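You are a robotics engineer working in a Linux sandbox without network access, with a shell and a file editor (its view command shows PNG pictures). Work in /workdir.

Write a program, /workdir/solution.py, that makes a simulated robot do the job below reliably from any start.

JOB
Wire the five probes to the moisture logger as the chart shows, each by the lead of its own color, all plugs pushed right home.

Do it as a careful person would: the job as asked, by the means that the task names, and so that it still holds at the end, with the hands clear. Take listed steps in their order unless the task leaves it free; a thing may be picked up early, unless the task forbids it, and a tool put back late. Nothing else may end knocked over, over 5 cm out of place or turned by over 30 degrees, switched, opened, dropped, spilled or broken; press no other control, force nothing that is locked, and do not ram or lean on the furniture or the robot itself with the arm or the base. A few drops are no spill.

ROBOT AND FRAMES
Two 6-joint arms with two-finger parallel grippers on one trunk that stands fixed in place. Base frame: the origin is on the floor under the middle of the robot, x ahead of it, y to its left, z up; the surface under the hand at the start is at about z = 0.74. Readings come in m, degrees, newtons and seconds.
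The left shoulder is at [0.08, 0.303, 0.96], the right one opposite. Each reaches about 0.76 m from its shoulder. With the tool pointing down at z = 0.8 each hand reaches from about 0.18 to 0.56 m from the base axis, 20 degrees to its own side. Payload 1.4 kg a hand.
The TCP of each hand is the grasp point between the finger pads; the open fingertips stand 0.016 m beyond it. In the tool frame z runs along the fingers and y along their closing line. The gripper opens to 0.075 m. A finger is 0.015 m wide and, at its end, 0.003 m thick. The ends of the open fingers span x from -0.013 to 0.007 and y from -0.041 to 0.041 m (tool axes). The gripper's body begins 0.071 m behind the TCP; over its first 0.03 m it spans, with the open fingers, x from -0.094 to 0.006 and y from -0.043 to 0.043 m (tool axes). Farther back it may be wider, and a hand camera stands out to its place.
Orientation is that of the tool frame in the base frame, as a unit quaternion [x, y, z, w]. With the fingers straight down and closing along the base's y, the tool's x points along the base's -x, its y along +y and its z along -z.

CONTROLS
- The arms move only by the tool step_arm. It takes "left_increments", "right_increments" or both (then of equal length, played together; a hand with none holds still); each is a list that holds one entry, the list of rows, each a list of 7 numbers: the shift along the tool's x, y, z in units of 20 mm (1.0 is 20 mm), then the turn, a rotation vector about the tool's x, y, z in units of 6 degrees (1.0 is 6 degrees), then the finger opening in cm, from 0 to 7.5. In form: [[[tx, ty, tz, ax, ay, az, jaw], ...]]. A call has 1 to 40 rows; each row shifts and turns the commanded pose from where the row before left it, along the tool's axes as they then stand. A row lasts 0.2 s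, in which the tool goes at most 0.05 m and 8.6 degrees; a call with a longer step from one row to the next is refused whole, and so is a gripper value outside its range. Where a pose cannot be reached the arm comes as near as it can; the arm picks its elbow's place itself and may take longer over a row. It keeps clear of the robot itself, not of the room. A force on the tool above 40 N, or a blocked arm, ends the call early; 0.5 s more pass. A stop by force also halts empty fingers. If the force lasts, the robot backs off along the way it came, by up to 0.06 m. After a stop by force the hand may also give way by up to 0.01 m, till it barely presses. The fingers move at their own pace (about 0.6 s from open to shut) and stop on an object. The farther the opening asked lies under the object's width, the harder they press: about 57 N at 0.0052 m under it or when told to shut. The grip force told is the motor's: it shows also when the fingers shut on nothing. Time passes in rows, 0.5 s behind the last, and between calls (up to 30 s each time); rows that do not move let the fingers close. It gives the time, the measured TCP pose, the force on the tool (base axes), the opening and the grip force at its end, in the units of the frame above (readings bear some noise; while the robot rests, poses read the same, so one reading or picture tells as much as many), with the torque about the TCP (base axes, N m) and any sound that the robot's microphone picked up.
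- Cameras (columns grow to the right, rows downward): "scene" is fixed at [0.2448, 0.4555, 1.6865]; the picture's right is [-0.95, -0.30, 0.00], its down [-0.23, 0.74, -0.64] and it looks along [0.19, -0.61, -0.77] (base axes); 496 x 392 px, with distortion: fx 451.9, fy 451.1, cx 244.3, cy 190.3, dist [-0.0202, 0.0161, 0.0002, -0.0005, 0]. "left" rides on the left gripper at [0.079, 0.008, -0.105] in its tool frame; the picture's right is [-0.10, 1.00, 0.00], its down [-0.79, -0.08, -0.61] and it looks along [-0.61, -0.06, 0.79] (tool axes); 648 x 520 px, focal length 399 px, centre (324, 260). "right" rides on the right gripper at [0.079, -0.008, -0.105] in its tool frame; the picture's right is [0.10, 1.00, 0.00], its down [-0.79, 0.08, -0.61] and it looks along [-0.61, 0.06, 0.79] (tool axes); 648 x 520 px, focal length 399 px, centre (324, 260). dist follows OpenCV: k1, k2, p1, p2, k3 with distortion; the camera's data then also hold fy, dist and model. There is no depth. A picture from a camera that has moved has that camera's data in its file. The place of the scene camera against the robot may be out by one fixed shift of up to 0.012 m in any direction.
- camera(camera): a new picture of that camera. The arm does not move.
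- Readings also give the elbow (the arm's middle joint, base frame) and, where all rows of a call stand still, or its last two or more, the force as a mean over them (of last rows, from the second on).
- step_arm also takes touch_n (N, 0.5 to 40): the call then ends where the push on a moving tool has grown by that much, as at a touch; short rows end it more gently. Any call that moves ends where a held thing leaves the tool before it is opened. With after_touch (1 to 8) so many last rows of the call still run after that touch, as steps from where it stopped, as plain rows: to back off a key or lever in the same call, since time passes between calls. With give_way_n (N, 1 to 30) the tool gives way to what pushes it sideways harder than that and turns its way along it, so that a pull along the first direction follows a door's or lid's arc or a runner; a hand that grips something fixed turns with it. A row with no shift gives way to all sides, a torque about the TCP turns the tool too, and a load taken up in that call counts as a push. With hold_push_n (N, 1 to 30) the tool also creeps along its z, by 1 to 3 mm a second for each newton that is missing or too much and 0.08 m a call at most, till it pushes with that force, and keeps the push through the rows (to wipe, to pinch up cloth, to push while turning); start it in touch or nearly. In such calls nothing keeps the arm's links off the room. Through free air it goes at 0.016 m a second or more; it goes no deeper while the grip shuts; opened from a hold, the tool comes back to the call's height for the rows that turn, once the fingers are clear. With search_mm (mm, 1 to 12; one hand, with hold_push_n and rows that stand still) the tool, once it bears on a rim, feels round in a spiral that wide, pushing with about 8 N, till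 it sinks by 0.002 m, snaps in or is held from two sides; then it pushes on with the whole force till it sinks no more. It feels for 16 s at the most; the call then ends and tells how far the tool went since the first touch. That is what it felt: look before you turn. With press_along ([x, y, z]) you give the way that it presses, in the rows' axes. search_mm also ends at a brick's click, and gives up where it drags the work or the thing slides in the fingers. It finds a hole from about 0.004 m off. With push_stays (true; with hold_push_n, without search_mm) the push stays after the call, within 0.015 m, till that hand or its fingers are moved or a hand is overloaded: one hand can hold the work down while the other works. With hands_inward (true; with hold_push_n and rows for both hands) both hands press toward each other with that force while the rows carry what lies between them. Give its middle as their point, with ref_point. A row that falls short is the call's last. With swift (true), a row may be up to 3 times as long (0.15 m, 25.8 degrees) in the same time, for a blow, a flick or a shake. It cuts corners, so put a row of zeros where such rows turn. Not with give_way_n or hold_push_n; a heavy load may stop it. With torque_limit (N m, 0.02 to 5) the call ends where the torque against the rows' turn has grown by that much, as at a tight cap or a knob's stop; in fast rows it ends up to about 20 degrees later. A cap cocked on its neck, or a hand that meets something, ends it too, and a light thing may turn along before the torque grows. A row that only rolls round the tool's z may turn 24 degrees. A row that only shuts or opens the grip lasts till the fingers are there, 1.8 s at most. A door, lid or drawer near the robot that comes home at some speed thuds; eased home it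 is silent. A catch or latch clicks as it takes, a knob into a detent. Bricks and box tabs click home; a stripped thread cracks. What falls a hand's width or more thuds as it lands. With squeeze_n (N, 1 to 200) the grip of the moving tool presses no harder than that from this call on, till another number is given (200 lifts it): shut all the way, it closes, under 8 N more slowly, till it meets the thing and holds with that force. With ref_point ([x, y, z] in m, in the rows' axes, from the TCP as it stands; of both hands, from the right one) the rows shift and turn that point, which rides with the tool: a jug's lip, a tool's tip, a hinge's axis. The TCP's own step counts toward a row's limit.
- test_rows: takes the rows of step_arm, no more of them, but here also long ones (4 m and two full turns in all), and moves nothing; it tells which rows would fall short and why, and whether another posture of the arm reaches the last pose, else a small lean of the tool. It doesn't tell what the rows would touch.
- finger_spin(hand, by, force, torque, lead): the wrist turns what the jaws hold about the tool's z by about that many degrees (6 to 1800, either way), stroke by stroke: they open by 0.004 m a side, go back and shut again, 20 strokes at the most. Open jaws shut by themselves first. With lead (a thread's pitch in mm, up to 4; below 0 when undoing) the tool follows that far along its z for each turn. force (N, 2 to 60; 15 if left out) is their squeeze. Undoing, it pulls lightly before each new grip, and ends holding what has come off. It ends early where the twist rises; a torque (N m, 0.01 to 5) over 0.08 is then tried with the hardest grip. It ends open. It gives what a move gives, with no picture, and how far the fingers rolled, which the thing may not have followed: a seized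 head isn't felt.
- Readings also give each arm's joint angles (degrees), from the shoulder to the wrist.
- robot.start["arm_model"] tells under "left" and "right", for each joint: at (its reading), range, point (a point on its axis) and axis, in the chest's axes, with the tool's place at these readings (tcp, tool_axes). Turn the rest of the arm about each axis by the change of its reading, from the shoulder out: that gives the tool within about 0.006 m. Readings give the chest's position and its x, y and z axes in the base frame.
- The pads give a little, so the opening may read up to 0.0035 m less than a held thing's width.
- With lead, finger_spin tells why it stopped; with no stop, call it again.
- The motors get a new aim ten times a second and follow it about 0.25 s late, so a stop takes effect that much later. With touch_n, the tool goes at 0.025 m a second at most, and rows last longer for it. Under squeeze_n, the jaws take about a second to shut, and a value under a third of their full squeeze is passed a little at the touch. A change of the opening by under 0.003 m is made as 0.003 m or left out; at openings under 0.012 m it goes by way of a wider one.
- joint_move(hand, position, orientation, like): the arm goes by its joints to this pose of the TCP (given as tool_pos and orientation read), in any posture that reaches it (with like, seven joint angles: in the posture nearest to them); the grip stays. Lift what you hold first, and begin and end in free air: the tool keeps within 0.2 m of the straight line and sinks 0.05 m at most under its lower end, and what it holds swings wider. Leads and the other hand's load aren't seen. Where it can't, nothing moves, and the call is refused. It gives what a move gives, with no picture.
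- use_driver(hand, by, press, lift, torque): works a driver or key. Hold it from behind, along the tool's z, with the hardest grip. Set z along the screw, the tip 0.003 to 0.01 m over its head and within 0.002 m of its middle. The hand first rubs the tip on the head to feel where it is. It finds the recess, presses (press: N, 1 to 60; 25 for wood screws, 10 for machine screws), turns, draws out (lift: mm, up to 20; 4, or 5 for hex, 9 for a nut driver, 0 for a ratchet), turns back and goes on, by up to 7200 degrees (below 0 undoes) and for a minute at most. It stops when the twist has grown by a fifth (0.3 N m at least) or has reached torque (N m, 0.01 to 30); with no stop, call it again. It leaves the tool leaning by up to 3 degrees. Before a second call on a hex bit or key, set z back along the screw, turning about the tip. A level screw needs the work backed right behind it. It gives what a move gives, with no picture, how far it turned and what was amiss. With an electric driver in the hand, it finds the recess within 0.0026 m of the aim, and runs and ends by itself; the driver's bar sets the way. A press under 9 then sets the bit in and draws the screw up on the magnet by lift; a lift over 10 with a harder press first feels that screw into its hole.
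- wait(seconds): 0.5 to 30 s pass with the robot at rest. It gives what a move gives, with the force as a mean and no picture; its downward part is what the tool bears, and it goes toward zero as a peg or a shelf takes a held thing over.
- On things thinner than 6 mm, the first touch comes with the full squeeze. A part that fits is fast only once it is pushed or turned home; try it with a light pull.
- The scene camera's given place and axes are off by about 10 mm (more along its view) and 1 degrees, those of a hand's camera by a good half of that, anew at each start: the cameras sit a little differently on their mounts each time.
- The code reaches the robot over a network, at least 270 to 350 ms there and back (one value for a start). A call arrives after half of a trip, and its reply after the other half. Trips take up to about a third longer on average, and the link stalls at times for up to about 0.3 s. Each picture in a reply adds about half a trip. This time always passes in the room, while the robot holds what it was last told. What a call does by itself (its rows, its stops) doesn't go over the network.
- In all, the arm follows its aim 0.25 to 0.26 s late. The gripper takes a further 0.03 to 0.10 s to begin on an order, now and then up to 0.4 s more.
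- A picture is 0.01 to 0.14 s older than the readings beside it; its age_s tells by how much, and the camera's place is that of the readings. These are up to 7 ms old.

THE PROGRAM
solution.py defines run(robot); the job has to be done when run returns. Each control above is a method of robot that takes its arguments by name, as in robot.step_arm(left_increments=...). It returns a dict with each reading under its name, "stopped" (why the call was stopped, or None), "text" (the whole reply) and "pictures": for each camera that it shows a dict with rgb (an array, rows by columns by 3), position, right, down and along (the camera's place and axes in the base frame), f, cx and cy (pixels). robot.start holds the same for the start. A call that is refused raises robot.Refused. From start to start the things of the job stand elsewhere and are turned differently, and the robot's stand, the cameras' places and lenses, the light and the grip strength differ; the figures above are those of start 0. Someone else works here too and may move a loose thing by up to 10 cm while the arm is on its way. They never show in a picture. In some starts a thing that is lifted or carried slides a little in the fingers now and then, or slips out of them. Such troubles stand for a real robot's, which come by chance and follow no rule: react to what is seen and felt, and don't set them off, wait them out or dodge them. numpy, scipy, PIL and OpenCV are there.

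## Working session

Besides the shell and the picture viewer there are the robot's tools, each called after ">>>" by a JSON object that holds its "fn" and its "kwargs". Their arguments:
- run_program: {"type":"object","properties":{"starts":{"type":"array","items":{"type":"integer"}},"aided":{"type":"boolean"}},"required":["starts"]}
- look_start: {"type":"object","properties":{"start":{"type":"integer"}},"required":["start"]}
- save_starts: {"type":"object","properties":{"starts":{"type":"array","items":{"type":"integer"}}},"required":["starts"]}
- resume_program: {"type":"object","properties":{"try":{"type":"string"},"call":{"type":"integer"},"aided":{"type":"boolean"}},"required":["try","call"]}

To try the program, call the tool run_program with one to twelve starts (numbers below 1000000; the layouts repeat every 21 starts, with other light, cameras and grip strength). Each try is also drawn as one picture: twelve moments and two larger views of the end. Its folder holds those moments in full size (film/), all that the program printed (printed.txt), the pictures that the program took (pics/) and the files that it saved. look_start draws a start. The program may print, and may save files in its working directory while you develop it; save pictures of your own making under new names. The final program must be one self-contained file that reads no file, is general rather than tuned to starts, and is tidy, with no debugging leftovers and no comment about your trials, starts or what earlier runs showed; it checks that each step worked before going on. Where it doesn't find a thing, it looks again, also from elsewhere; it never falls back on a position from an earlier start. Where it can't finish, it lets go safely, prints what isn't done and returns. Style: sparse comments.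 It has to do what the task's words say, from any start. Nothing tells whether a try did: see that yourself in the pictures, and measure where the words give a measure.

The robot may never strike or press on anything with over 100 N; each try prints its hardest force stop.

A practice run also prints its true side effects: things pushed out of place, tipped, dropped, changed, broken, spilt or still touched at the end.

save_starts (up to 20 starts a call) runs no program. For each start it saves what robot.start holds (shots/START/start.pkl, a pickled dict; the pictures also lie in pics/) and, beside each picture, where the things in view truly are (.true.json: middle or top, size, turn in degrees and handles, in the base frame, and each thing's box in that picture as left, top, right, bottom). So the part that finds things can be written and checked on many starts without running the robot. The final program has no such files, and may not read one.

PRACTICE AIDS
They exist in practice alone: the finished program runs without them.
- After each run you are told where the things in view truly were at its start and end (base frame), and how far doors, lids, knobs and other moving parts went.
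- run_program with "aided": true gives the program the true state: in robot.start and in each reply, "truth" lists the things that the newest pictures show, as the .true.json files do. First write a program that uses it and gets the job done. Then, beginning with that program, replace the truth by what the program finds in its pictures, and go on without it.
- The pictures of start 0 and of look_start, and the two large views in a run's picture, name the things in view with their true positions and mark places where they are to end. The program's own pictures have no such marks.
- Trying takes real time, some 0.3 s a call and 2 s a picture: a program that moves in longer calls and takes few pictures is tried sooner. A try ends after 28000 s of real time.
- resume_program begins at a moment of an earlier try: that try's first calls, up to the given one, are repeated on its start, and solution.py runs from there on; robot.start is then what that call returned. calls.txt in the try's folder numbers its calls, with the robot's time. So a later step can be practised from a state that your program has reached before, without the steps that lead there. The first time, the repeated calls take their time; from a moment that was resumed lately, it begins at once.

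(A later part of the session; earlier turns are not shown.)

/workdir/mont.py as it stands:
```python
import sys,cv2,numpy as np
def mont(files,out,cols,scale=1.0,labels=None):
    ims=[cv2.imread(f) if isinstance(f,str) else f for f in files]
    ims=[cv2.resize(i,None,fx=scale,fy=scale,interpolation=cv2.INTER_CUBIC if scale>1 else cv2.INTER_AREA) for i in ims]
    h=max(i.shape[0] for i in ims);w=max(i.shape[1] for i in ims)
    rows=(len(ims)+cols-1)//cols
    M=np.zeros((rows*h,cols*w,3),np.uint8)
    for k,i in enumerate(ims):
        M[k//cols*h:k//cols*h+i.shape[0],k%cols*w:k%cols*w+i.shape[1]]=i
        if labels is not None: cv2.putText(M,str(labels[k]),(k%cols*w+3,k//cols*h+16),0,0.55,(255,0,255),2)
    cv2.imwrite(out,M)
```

View /workdir/v/a.png

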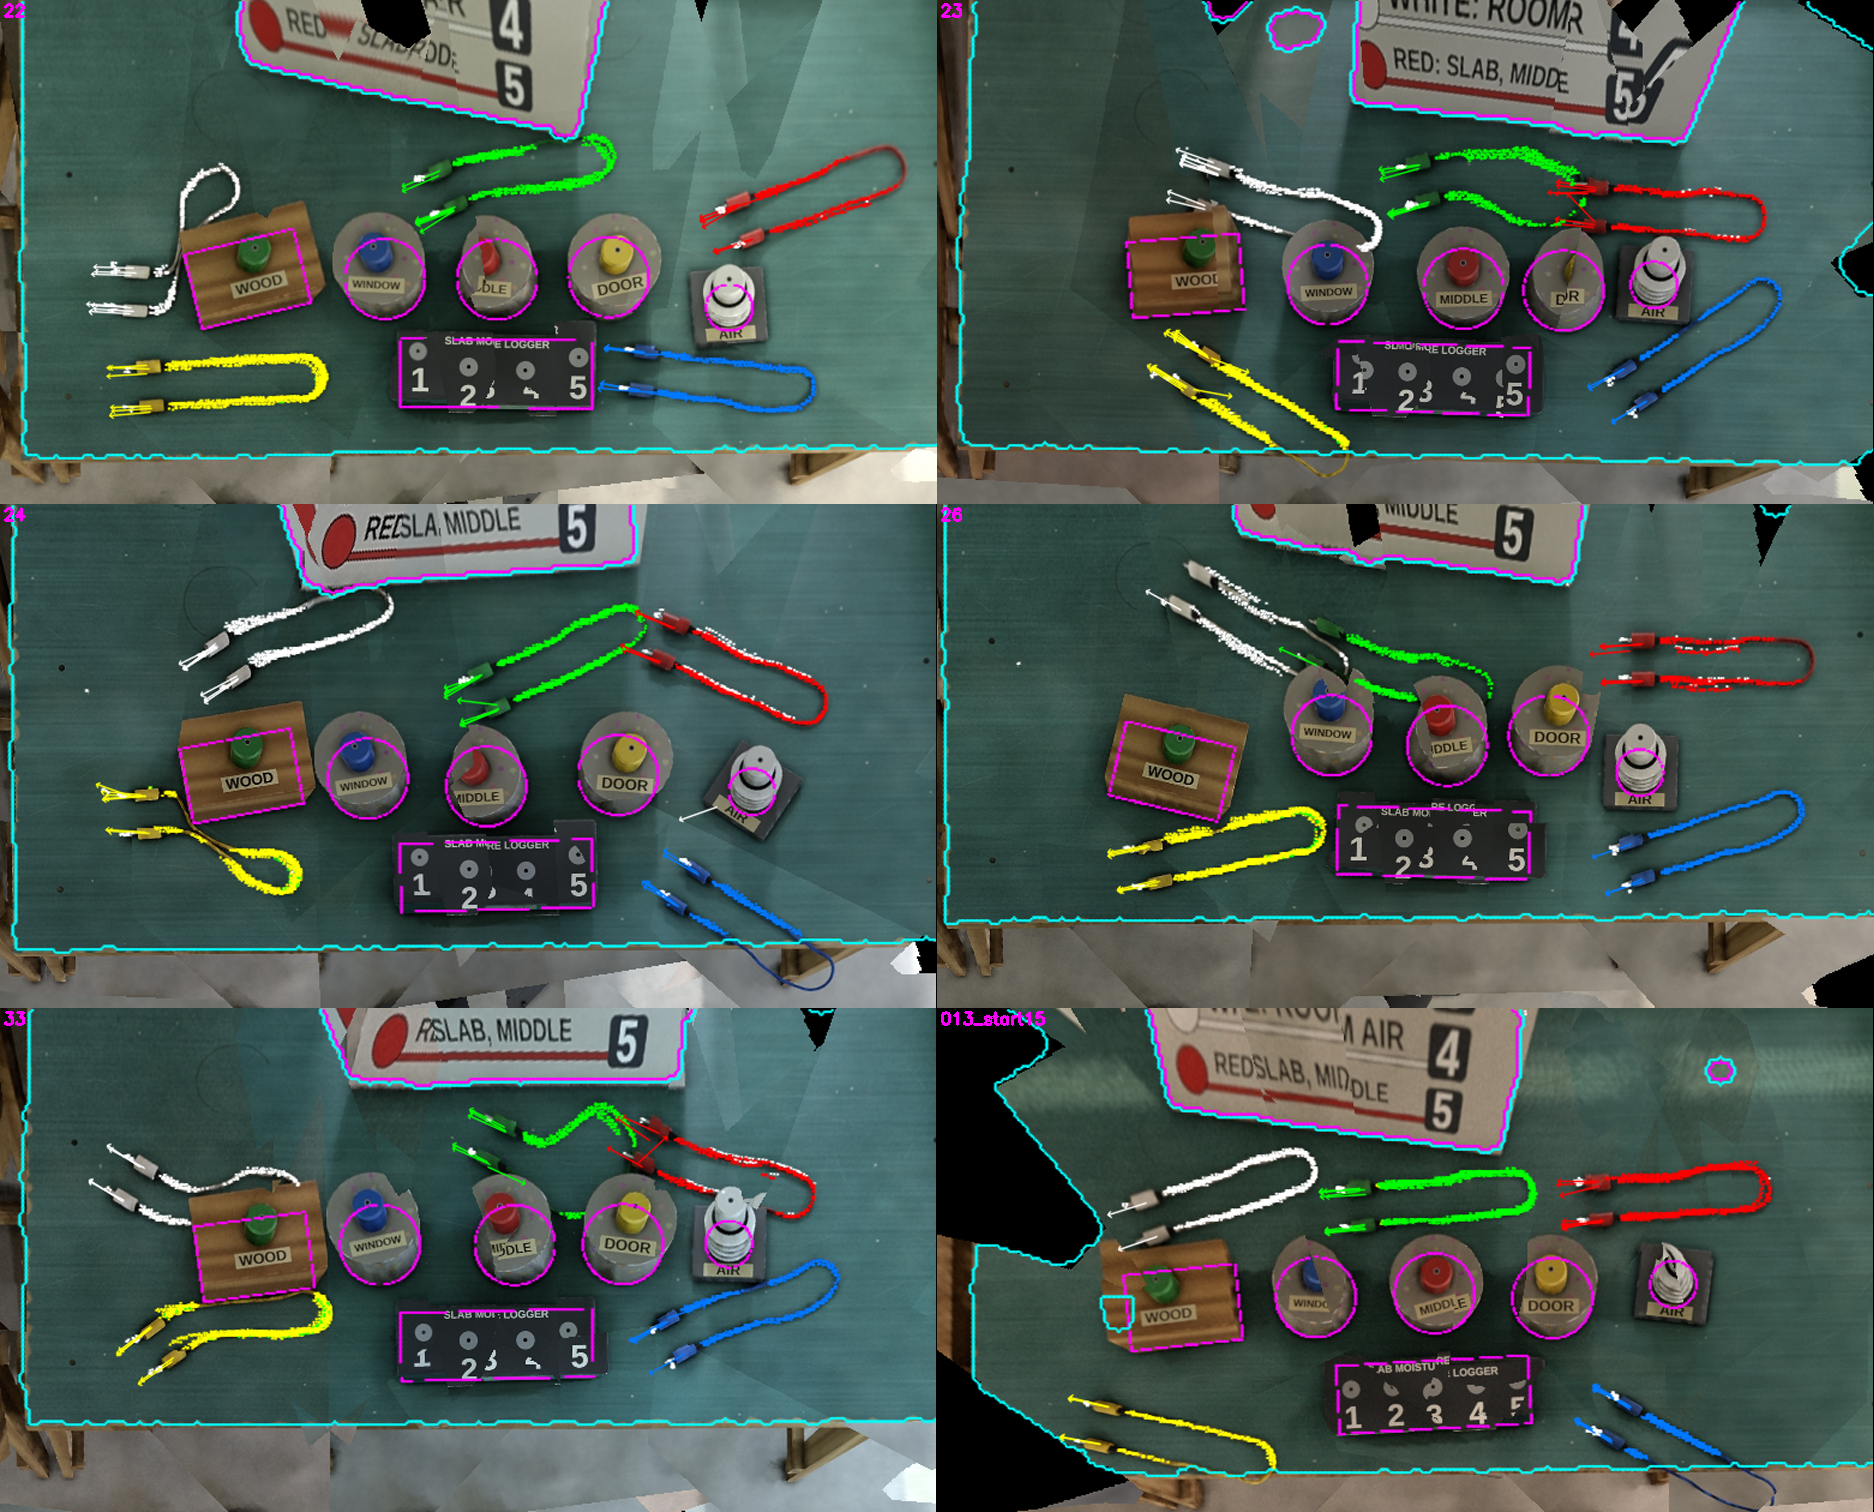

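```bash
cd /workdir && wc -l src/*.py dev.py && cat build.sh && cat src/core.py src/dbg.py src/view.py
```

```text
  113 src/arm.py
  154 src/bench.py
  136 src/core.py
   30 src/dbg.py
   97 src/job.py
   89 src/motion0.py
  150 src/see.py
  128 src/view.py
   55 dev.py
  952 total
#!/bin/bash
cd /workdir; cat src/core.py src/dbg.py src/view.py src/arm.py src/see.py src/bench.py src/job.py $@ > solution.py; python3 -c "import ast;ast.parse(open('solution.py').read())"
import itertools

import cv2
import numpy as np
from scipy.optimize import least_squares
from scipy.spatial.transform import Rotation as Rot

UP = np.array([0.0, 0.0, 1.0])
JOINTS = [0, 1, 3, 4, 5, 6]
LAG_RISING = np.radians([0.24, 1.07, 0.72, 0.64, 0.66, 0.53])
LAG_FALLING = np.radians([-0.28, -1.06, -1.1, -0.68, -0.66, -0.58])
# A finger in sections along the tool's z: z, x of its sloping flank, thickness.
FINGER = [(0.016, -0.004, 0.003), (0.0, -0.016, 0.006), (-0.03, -0.042, 0.016), (-0.054, -0.094, 0.028)]
FINGERTIPS = np.array([[0.0024, -0.0411, 0.016], [0.0024, 0.0411, 0.016]])

TABLE, PORT_Z, PROBE_TOP, SOCKET_Z = 0.74, 0.7853, 0.79, 0.81
PORT_PITCH, PORT_RADIUS, PORT_SETBACK, SOCKET_RADIUS = 0.0454, 0.0095, 0.004, 0.014
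PLUG_RADIUS, PLUG_HALF, PIN_RADIUS, PIN_LENGTH = 0.0065, 0.0142, 0.002, 0.014
MAP_CORNER, MAP_SIZE, MAP_CELL = np.array([0.1, -1.1]), (230, 550), 0.004
COLOURS = ("blue", "green", "yellow", "white", "red")


def unit(v):
    v = np.asarray(v, float)
    return v / max(np.linalg.norm(v), 1e-12)


def norm(v):
    return float(np.linalg.norm(v))


def turn(v):
    return cv2.Rodrigues(np.asarray(v, float))[0]


def turn_of(R):
    return Rot.from_matrix(R).as_rotvec()


def heading(deg):
    return np.array([np.cos(np.radians(deg)), np.sin(np.radians(deg)), 0.0])


def frame(z, x):
    """Axes with the given z and with x as near to the given one as can be."""
    z = unit(z)
    x = unit(x - np.dot(x, z) * z)
    return np.column_stack([x, np.cross(z, x), z])


def wrap(angle):
    return (angle + np.pi) % (2 * np.pi) - np.pi


def flat(v):
    return np.asarray(v, float) * [1, 1, 0]


def at_height(p, z):
    return flat(p) + UP * z


def lengths(v):
    return np.linalg.norm(v, axis=-1)


def circle(radius, count=36):
    angle = np.linspace(0, 2 * np.pi, count, endpoint=False)
    return radius * np.column_stack([np.cos(angle), np.sin(angle), 0 * angle])


def turns(axis, angles):
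    return Rot.from_rotvec(np.multiply.outer(np.atleast_1d(angles), axis)).as_matrix()


class Kinematics:
    """A base yaw, three parallel pitch joints, a wrist yaw and a roll."""

    def __init__(self, start, side):
        model = start["arm_model"][side]
        chest = np.array(start["chest position"])
        self.at = np.radians(model["at"])[JOINTS]
        self.range = np.radians(model["range"])[JOINTS]
        self.point = np.array(model["point"])[JOINTS] + chest
        self.axis = np.array([unit(model["axis"][k]) for k in JOINTS])
        self.tcp = np.array(model["tcp"]) + chest
        self.axes = Rot.from_matrix(np.array(model["tool_axes"]).T).as_matrix()
        wrist = self.point[5] + self.axis[5] * np.dot(self.point[4] - self.point[5], self.axis[5])
        self.wrist = self.axes.T @ (wrist - self.tcp)
        outward = np.cross(self.axis[1], UP)
        self.bearing = np.arctan2(outward[1], outward[0])
        chain = np.vstack([self.point[1:4], wrist]) - self.point[0]
        chain = chain @ outward - 1j * chain[:, 2]
        self.shoulder, self.links = chain[0], np.diff(chain)
        self.pitch = np.arctan2(-self.axes[2, 2], self.axes[:, 2] @ outward)
        self.yaw = np.arcsin(self.axes[:, 2] @ self.axis[1])
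        self.yaw_sign = np.sign(np.cross(self.axis[4], self.axes[:, 2]) @ self.axis[1])

    def forward(self, q):
        """The tool's position and axes, and a point on each joint's axis."""
        R, t = np.eye(3), np.zeros(3)
        points = np.empty((6, 3))
        for i, d in enumerate(q - self.at):
            points[i] = R @ self.point[i] + t
            R = R @ turn(self.axis[i] * d)
            t = points[i] - R @ self.point[i]
        return R @ self.tcp + t, R @ self.axes, points

    def inverse(self, p, R):
        """Joint angles for one pose or many; NaN where the arm is too short."""
        single = np.ndim(R) == 2 and np.ndim(p) == 1
        R = np.reshape(R, (-1, 3, 3))
        w = p + R @ self.wrist - self.point[0]
        R = np.broadcast_to(R, (len(w), 3, 3))
        z = R[:, :, 2]
        bearing = np.arctan2(w[:, 1], w[:, 0])
        c, s = np.cos(bearing), np.sin(bearing)
        pitch = wrap(np.arctan2(-z[:, 2], z[:, 0] * c + z[:, 1] * s) - self.pitch)
        upper, fore, last = self.links
        span = np.hypot(w[:, 0], w[:, 1]) - 1j * w[:, 2] - self.shoulder - last * np.exp(1j * pitch)
        cosine = (abs(span) ** 2 - abs(upper) ** 2 - abs(fore) ** 2) / (2 * abs(upper * fore))
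        elbow = np.arccos(np.clip(cosine, -1, 1)) - np.angle(fore / upper)
        lift = np.angle(span / (upper + fore * np.exp(1j * elbow)))
        yaw = (np.arcsin(np.clip(z[:, 1] * c - z[:, 0] * s, -1, 1)) - self.yaw) * self.yaw_sign
        swivel = wrap(bearing - self.bearing)
        rest = (turns(UP, swivel) @ turns(self.axis[1], pitch) @ turns(self.axis[4], yaw)).transpose(0, 2, 1)
        roll = Rot.from_matrix(rest @ R @ self.axes.T).as_rotvec() @ self.axis[5]
        q = np.column_stack([swivel * self.axis[0, 2], lift, elbow, pitch - lift - elbow, yaw, roll])
        q = wrap(q + self.at)
        q[np.abs(cosine) > 1] = np.nan
        return q[0] if single else q

    def margin(self, q):
        """Degrees to the nearest joint stop; a straight elbow and a sideways wrist count as stops."""
        room = np.degrees(np.minimum(q - self.range[:, 0], self.range[:, 1] - q)) - [0, 0, 10, 0, 12, 0]
        return np.nan_to_num(room, nan=-99).min(axis=-1)


import os, pickle, time
np.set_printoptions(precision=1,suppress=True,linewidth=250)
_LOG=open('log.txt','w') if not globals().get('OFFLINE') else None
_N=[0]
VIEWS=[]
TRUTH={}
def log(*a):
    print(*a,file=_LOG,flush=True)
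class Spy:
    def __init__(s,robot): s.r=robot; s.start=robot.start; s.Refused=robot.Refused
    def __getattr__(s,name):
        def f(**k):
            _N[0]+=1
            r=getattr(s.r,name)(**k)
            if name=='camera':
                s.last=r; TRUTH['now']=r.get('truth',[]); TRUTH['pic']=r['pictures'][k['camera']]
            return r
        return f
def trace(x,reply=None):
    if reply is None:
        x.n=_N[0]; x.truth=TRUTH.get('now'); x.picture=TRUTH.get('pic')
        VIEWS.append(dict(n=x.n,side=x.arm.side,opening=x.opening,errors=x.arm.errors.copy(),truth=x.truth,q=x.q,picture={k:v for k,v in x.picture.items() if k!='rgb'}))
        log(f'#{_N[0]} pic',x.arm.side,'p',x.p*1000)
    else:
        extra=[l for l in reply['text'].split('\n') if not any(w in l[:24] for w in ('t:','_tool_pos','_orientation','_ft_','_opening','_finger','_joint','_elbow','chest','_mean','joints allow')) or l.startswith('stopped')]
        log(f'#{_N[0]}',x.side,'t',reply['t'],'p',1000*x.pose()[0],'lag',1000*(x.aim[0]-x.told[0]),'F',x.force,'open',round(x.opening*1000,1),reply[x.side+'_finger_force'],extra or '')
def dump(job):
    pickle.dump(dict(views=VIEWS,start={k:v for k,v in job.robot.start.items()},errors={a.side:a.errors for a in job.arms},bench={k:v for k,v in job.bench.__dict__.items()}),open('state.pkl','wb'))


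class View:
    """A picture of a hand camera, placed by that arm's calibration."""

    def __init__(self, picture, arm):
        self.arm, self.opening = arm, arm.opening
        self.rgb = np.ascontiguousarray(picture["rgb"][..., :3])
        self.focal, self.centre = float(picture["f"]), np.array([picture["cx"], picture["cy"]], float)
        self.size = np.array(self.rgb.shape[1::-1])
        self.tone = np.log(cv2.GaussianBlur(self.rgb.astype(np.float32), (0, 0), 0.7) + 8)
        self.warm, self.cool = self.tone[..., 0] - self.tone[..., 1], self.tone[..., 2] - self.tone[..., 1]
        self.bright = self.tone.max(axis=2)
        self.table = (self.warm < -0.17) & (self.cool > -0.3) & (self.cool < 0.12)
        self.level = np.median(self.bright[self.table]) if self.table.any() else 4.5
        R = camera_axes(picture) @ arm.mount[1].T
        self.q = arm.kin.inverse(np.array(picture["position"]) - R @ arm.mount[0], R)
        if np.isnan(self.q).any():
            self.q = arm.q
        self.place()

    def place(self):
        self.p, self.R = self.arm.pose(self.q)
        self.origin, self.axes = self.arm.eye(self.p, self.R)
        hidden = np.zeros(self.rgb.shape[:2], np.uint8)
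        parts = [[(x, y, z) for x in (0.007, -0.094) for y in (-0.09, 0.09) for z in (-0.054, -0.1)]]
        for sign in (-1, 1):
            cuts = [[(x, sign * (self.opening / 2 + y), z) for x in (0.007, flank) for y in (0, thick + 0.002)]
                    for z, flank, thick in FINGER]
            parts += [a + b for a, b in zip(cuts, cuts[1:])]
        for part in parts:
            cv2.fillConvexPoly(hidden, cv2.convexHull(np.int32(self.project(self.p + np.array(part) @ self.R.T))), 1)
        self.free = cv2.dilate(hidden, np.ones((5, 5), np.uint8)) == 0

    def project(self, points):
        c = (points - self.origin) @ self.axes
        return c[..., :2] / np.maximum(c[..., 2:], 1e-3) * self.focal + self.centre

    def rays(self, uv):
        return (np.asarray(uv, float) - self.centre) / self.focal @ self.axes[:, :2].T + self.axes[:, 2]

    def on_plane(self, uv, z):
        d = self.rays(uv)
        return self.origin + d * (z - self.origin[2]) / np.minimum(d[..., 2:], -1e-3)

    def inside(self, uv, margin=0):
        return np.all((uv >= margin) & (uv < self.size - 1 - margin), axis=-1)

    def shows(self, points):
        uv = self.project(points)
        return self.inside(uv, 2) & (sample(self.free, uv) > 0.5)

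    def shade(self, colour):
        """An image that is above zero where the picture has that colour."""
        warm, cool = self.warm, self.cool
        if colour == "white":
            terms = [0.2 - abs(warm), 0.2 - abs(cool + 0.04), self.bright - self.level - 0.2]
        else:
            terms = {"blue": [cool - 0.25], "green": [-cool - 0.3, -warm - 0.25], "red": [warm - 0.45, cool + 0.45],
                     "yellow": [-cool - 0.42, warm + 0.2, 0.27 - warm],
                     "wood": [warm - 0.15, -cool - 0.15]}[colour]
        return np.min(terms, axis=0)

    def tint(self, colour):
        """An image that goes evenly from 0 on the table to about 1 on a lead of that colour."""
        if colour == "white":
            return 0.8 * (self.bright - self.level) + 1.2 * (self.warm + 0.37)
        if colour == "red":
            return (self.warm + 0.37) / 1.4
        return (self.cool + 0.06) / {"blue": 0.65, "green": -0.55, "yellow": -0.8}[colour]

    def from_above(self, z, cell=0.001):
        """Points of a level grid under the camera, and where each lies in the picture."""
        half = 1.25 * (self.origin[2] - z)
        steps = np.arange(-half, half, cell)
        points = np.dstack(np.meshgrid(steps, steps, [0.0], indexing="ij")) + at_height(self.origin, z)
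        return points, self.project(points)


def camera_axes(picture):
    return Rot.from_matrix(np.column_stack([picture[k] for k in ("right", "down", "along")])).as_matrix()


def sample(image, uv):
    places = np.clip(uv, -9, 9999).astype(np.float32).reshape(-1, 2)
    grid = np.resize(places, (max(-(-len(places) // 1000), 1), 1000, 2))
    out = cv2.remap(np.float32(image), grid, None, cv2.INTER_LINEAR, borderMode=cv2.BORDER_REPLICATE)
    return out.reshape((-1,) + image.shape[2:])[:len(places)].reshape(np.shape(uv)[:-1] + image.shape[2:])


def peaks(score, least, size):
    score = np.float32(score)
    return np.nonzero((score > least) & (score == cv2.dilate(score, np.ones((size, size), np.uint8))))


def hoop(*radii):
    n = max(radii)
    kernel = np.zeros((2 * n + 1, 2 * n + 1), np.uint8)
    for radius in radii:
        kernel[tuple(np.rint(circle(radius, 24)[:, :2].T + n).astype(int))] = 1
    return kernel


def fit_outline(view, image, outline, x, spread, reaches=(6, 3, 2), least=0.1):
    """Move a model until its outline lies on edges of the image.

    outline(x) gives points of the outline and points just outside them, where the image is lower;
    spread is how far each of the model's numbers may be off. Returns x and which points lie on an edge.
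    """
    x = first = np.array(x, float)
    for reach in reaches:
        uv, outer = (view.project(points) for points in outline(x))
        normal = (outer - uv) / np.maximum(lengths(outer - uv), 1e-9)[:, None]
        steps = np.arange(-reach - 1, reach + 1.01, 0.5)
        profile = sample(image, uv[:, None] + steps[:, None] * normal[:, None])
        drop = profile[:, :-4] - profile[:, 4:]
        weight = np.maximum(drop - 0.7 * drop.max(axis=1, keepdims=True), 0) ** 2 + 1e-12
        weight *= np.abs(np.arange(drop.shape[1]) - drop.argmax(axis=1)[:, None]) <= 3
        shift = weight @ steps[2:-2] / weight.sum(axis=1)
        seen = (drop.max(axis=1) > least) & view.inside(uv, 3)
        edge = np.sum(uv * normal, axis=1) + shift

        def misses(y):
            return np.sum(view.project(outline(y)[0]) * normal, axis=1) - edge

        x = least_squares(lambda y: np.r_[misses(y)[seen], (y - first) / spread], x, x_scale=spread,
                          loss="cauchy", f_scale=max(0.6, reach / 4), max_nfev=12).x
    return x, seen & (np.abs(misses(x)) < 1.0)
```

```bash
cd /workdir && cat src/arm.py src/see.py
```

```text
class Arm:
    """One arm. Its poses are true ones: the readings as corrected by the calibration."""

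    def __init__(self, robot, side):
        self.robot, self.side = robot, side
        self.sign = 1 if side == "left" else -1
        self.kin = Kinematics(robot.start, side)
        self.base = flat(self.kin.point[0])
        self.errors = np.zeros(12)
        self.read(robot.start)
        p, R = self.aim = self.kin.forward(self.q)[:2]
        picture = robot.start["pictures"][side]
        self.mount = R.T @ (picture["position"] - p), R.T @ camera_axes(picture)
        self.jaw = 7.5

    def read(self, reply):
        side = self.side
        self.told = np.array(reply[side + "_tool_pos"]), Rot.from_quat(reply[side + "_orientation"]).as_matrix()
        self.q = self.kin.inverse(*self.told)
        if np.isnan(self.q).any():
            self.q = np.radians(reply[side + "_joint angles"])[JOINTS]
        self.opening = reply[side + "_opening"]
        self.force = np.array(reply.get(side + "_mean force", reply[side + "_ft_force"]))
        self.text = reply["text"]

    def pose(self, q=None):
        return self.kin.forward((self.q if q is None else q) + self.errors[:6])[:2]

    def eye(self, p, R):
        return p + R @ (self.mount[0] + self.errors[6:9]), R @ turn(self.errors[9:]) @ self.mount[1]

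    def joints(self, p, R):
        return self.kin.inverse(p, R) - self.errors[:6]

    def margin(self, p, R):
        return self.kin.margin(self.joints(p, R))

    def upright(self, p, toward, lean=0.0):
        """Fingers down, the camera to one side, then leant so that the fingers point away from the base."""
        return turn(np.cross(unit(flat(p) - self.base), UP) * np.radians(lean)) @ frame(-UP, toward)

    def look(self):
        view = View(self.robot.camera(camera=self.side)["pictures"][self.side], self)
        self.q = view.q
        trace(view)
        return view

    def play(self, track, rest=2, **options):
        """Command a row of joint angles, as finely as the rows ask. False if the arm was stopped."""
        poses, last = [], self.kin.inverse(*self.aim)
        for q in track:
            probe = [self.kin.forward(last + (q - last) * u)[:2] for u in np.linspace(0, 1, 9)]
            need = max(max(norm(b[0] - a[0]) / 0.036, np.degrees(norm(turn_of(a[1].T @ b[1]))) / 7)
                       for a, b in zip(probe, probe[1:]))
            count = max(int(np.ceil(8 * need)), 1)
            poses += [self.kin.forward(last + (q - last) * k / count)[:2] for k in range(1, count + 1)]
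            last = q
        poses += (poses[-1:] or [self.aim]) * rest
        for k in range(0, len(poses), 40):
            rows = []
            for p, R in poses[k:k + 40]:
                shift, spin = self.aim[1].T @ (p - self.aim[0]), np.degrees(turn_of(self.aim[1].T @ R))
                rows.append([float(v) for v in (*shift / 0.02, *spin / 6, self.jaw)])
                self.aim = p, R
            reply = self.robot.step_arm(**{self.side + "_increments": [rows]}, **options)
            self.read(reply)
            trace(self, reply)
            if reply["stopped"] or "out of reach" in reply["text"]:
                self.settle()
                return False
        return True

    def settle(self):
        """Make the commanded pose known again after a call that ended early."""
        p, R = self.aim = self.told
        try:
            self.read(self.robot.joint_move(hand=self.side, position=p.tolist(),
                                            orientation=Rot.from_matrix(R).as_quat().tolist()))
        except self.robot.Refused:
            pass

    def leading(self, track):
        """The aims that bring the joints, which lag by their friction, along a track."""
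        aims, q, aim = [], self.q, self.kin.inverse(*self.aim)
        for target in track:
            moves = np.abs(target - q) > np.radians(0.08)
            aim = np.where(moves, target + np.where(target > q, LAG_RISING, LAG_FALLING), aim)
            q = np.where(moves, target, q)
            aims.append(aim)
        return aims

    def line(self, start, end, step):
        (p0, R0), (p1, R1) = start, end
        spin = turn_of(R0.T @ R1)
        count = int(np.ceil(max(norm(p1 - p0) / step, np.degrees(norm(spin)) / 6, 1)))
        return [(p0 + (p1 - p0) * k / count, R0 @ turn(spin * k / count)) for k in range(1, count + 1)]

    def follow(self, poses, rest=2):
        track = [self.joints(*pose) for pose in poses]
        return self.play(self.leading([q for q in track if self.kin.margin(q) > -6]), rest)

    def move(self, p, R=None, step=0.025, rest=2):
        now = self.pose()
        return self.follow(self.line(now, (p, now[1] if R is None else R), step), rest)

    def swing(self, p, R, rest=3):
        return self.play(self.leading([self.joints(p, R)]), rest)

    def grip(self, jaw, rest=1, **options):
        self.jaw = jaw
        return self.play([], rest, **options)


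def find_fingertips(views):
    """The pixels of the open fingertips: what is never table in any of the pictures is finger."""
    warm = np.min([cv2.GaussianBlur(view.warm, (0, 0), 0.8) for view in views], axis=0)
    tips = []
    for left, root in ((150, 130), (370, 470)):
        part = warm[150:300, left:left + 130]
        mask = np.uint8(part > (np.median(part[:15]) + np.median(warm[310:340, root:root + 30])) / 2)
        count, labels, stats, _ = cv2.connectedComponentsWithStats(
            cv2.morphologyEx(mask, cv2.MORPH_OPEN, np.ones((3, 3))))
        if count < 2:
            return None
        v, u = np.nonzero(labels == 1 + stats[1:, 4].argmax())
        tips.append([left + u[v < v.min() + 5].mean(), 150 + v.min()])
    tips = np.array(tips)
    return tips if tips[:, 1].min() > 152 and 180 < norm(tips[0] - tips[1]) < 285 else None


def find_rings(view):
    """The pixels of the middles of the free ports: grey discs on black."""
    points, uv = view.from_above(PORT_Z)
    grey = view.tone.mean(axis=2)
    plan = sample(grey, uv)
    score = cv2.erode(plan * view.shows(points), hoop(6)) - cv2.dilate(plan, hoop(13))
    found = []
    for centre in points[peaks(cv2.GaussianBlur(score, (0, 0), 1), 0.2, 15)]:
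        def outline(x):
            stretch = np.array([[1 + x[2], x[4], 0], [x[4], 1 + x[3], 0], [0, 0, 1]])
            return [centre + flat(x[:3]) + circle(PORT_RADIUS * k) @ stretch for k in (1, 1.01)]

        x, good = fit_outline(view, grey, outline, np.zeros(5), np.array([0.005, 0.005, 0.2, 0.2, 0.1]), (4, 2))
        if good.mean() > 0.75:
            found.append(view.project(centre + flat(x[:3])))
    return np.reshape(found, (-1, 2))


def find_sockets(view):
    """The colour and the pixel of each free socket: an evenly coloured disc with a dark hole."""
    points, uv = view.from_above(SOCKET_Z)
    plan = sample(view.bright, uv)
    low, high = cv2.erode(plan, hoop(6, 10)), cv2.dilate(plan, hoop(6, 10))
    depth = np.maximum(low - cv2.GaussianBlur(plan, (0, 0), 0.8), 0) * (high - low < 0.3) * view.shows(points)
    found = []
    for i, j in zip(*peaks(depth, 0.12, 15)):
        rim = view.project(points[i, j] + circle(0.008, 12))
        colours = [c for c in COLOURS if np.mean(sample(view.shade(c), rim) > 0) > 0.8]
        near = np.s_[max(i - 3, 0):i + 4, max(j - 3, 0):j + 4]
        if colours:
            found.append((colours[0], np.average(uv[near].reshape(-1, 2), axis=0, weights=depth[near].ravel())))
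    return found


def row_of_ports(points):
    """Which of the points are five in a row at the ports' pitch, from the robot's left to its right."""
    for first, last in itertools.permutations(points, 2):
        if first[1] > last[1] and abs(norm(last - first) / (4 * PORT_PITCH) - 1) < 0.15:
            gaps = lengths(np.linspace(first, last, 5)[:, None] - points)
            if gaps.min(axis=1).max() < 0.006:
                return gaps.argmin(axis=1)
    return None


def marks_on(view, centre, axis, along, across=(0,)):
    """Pixels of a grid, given in mm along and across rods, as these face the camera."""
    side = np.cross(axis, centre - view.origin)
    side /= lengths(side)[..., None]
    grid = np.array(list(itertools.product(along, across))) / 1000
    return view.project(centre[..., None, :] + grid[:, :1] * axis[..., None, :] + grid[:, 1:] * side[..., None, :])


def plug_likeness(view, colour, centre, axis):
    """How well the body of a plug at each of these poses fills a patch of its colour: up to 2."""
    tint = view.tint(colour)
    core = marks_on(view, centre, axis, (-10, -5, 0, 5, 10))
    full = np.maximum(sample(tint, core).mean(axis=-1, keepdims=True), 0.6)

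    def share(along, across):
        return np.clip(3 * sample(tint, marks_on(view, centre, axis, along, across)) / full - 1, 0, 1).mean(axis=-1)

    body = share((-12, -6, 0, 6, 12), (-4.5, 0, 4.5)) * np.minimum(
        1.6 * np.mean(sample(view.shade(colour), core) > 0, axis=-1), 1)
    return body + 0.5 * (1 - share((-10, 0, 10), (-9, 9))) + 0.5 * (1 - share((-19, 19), (-5, 5)))


def cylinder_outline(view, centre, axis, radius, half, ends=(-1, 1)):
    sight = centre - view.origin
    across = unit(np.cross(axis, sight))
    bulge = np.cross(axis, across) * np.sign(sight @ axis)
    edge = [(centre + s * half * axis + k * radius * across, k * across)
            for s in np.linspace(-0.85, 0.85, 8) for k in (-1, 1)]
    edge += [(centre + k * half * axis + radius * (np.cos(a) * across + k * np.sin(a) * bulge), k * axis)
             for a in np.radians(np.linspace(40, 140, 8)) for k in ends]
    points, outward = np.array(edge).transpose(1, 0, 2)
    return points, points + 1e-4 * outward


def find_plugs(view, colour, bench, z=TABLE + PLUG_RADIUS):
    """The middle, the heading of the pin and the score of each plug that lies level at that height."""
    tint = view.tint(colour)
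    width = cv2.distanceTransform(np.uint8((view.shade(colour) > -0.05) & (tint > 0.45)), cv2.DIST_L2, 5)
    v, u = peaks(width * view.free, 2, 3)
    points = view.on_plane(np.column_stack([u, v]), z)
    depth = (points - view.origin) @ view.axes[:, 2]
    radius = width[v, u] * depth / view.focal
    points = points[(radius > 0.0036) & (radius < 0.016) & (depth < 0.5) & bench.in_sight(view, points)][:1500]
    axes = circle(1.0, 36)
    centres = points[:, None, None] + np.array([-0.005, 0, 0.005])[:, None, None] * axes
    centres, axes = centres.reshape(-1, 3), np.broadcast_to(axes, centres.shape).reshape(-1, 3)
    score = plug_likeness(view, colour, centres, axes)
    centres, axes, score = centres[score > 1.5], axes[score > 1.5], score[score > 1.5]
    relief, body, pin = (sample(view.bright, marks_on(view, centres, axes, along))
                         for along in ((-22, -20, -18), (-5, 0, 5), (20, 22, 24)))
    score += 0.5 * np.clip((np.minimum(body.mean(axis=1), pin.mean(axis=1)) - relief.min(axis=1)) / 0.8, 0, 1)
    if colour == "white":
        score -= np.maximum(0.4 - sample(view.table, marks_on(view, centres, axes, (-15, 0, 15), (-13, 13))).mean(axis=1), 0)
    found = []
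    while len(score) and score.max() > 2.15 and len(found) < 4:
        centre, axis = centres[score.argmax()], axes[score.argmax()]

        def plug(x):
            return centre + flat(x), turn(UP * x[2]) @ axis

        x, good = fit_outline(view, np.clip(tint, 0.1, 0.9),
                              lambda x: cylinder_outline(view, *plug(x), PLUG_RADIUS, PLUG_HALF),
                              np.zeros(3), np.array([0.003, 0.003, 0.15]), (3, 2))
        if view.shows(centre + np.outer([-0.022, 0, 0.022], axis)).all():
            found.append((*plug(x), score.max(), good.mean()))
        offset = centres - centre
        score[(abs(offset @ axis) < 0.028) & (abs(offset @ np.cross(UP, axis)) < 0.01)] = 0
    return found


def find_cord(view, colour, bench):
    """Points of a cord on the table, its direction there, and the width of bare table on both sides."""
    tint = view.tint(colour)
    v, u = np.nonzero((view.shade(colour) > -0.05) & (tint > 0.4) & view.free)
    points = view.on_plane(np.column_stack([u, v]), TABLE + 0.002)
    order = np.argsort(-tint[v, u])
    points = points[order][np.unique(np.rint(points[order] / 0.004), axis=0, return_index=True)[1]]
    points = points[((points - view.origin) @ view.axes[:, 2] < 0.5) & bench.in_sight(view, points)]
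    centres, axes = np.broadcast_arrays(points[:, None], circle(1.0, 36)[:18])
    line = sample(tint, marks_on(view, centres, axes, (-8, -4, 0, 4, 8))).mean(axis=-1)
    line -= np.maximum(sample(tint, marks_on(view, centres, axes, (-4, 0, 4), (-5, 5))), 0).mean(axis=-1)
    axes = axes[np.arange(len(points)), line.argmax(axis=1)]
    steps = np.arange(7, 24, 2)
    bare = sample(view.table, marks_on(view, points, axes, (-5, 5), np.r_[steps, -steps])) > 0.5
    room = 0.005 + 0.002 * np.cumprod(bare.reshape(len(points), 4, len(steps)).all(axis=1), axis=1).sum(axis=1)
    keep = (line.max(axis=1) > 0.35) & (room > 0.008)
    return points[keep], axes[keep], room[keep]
```

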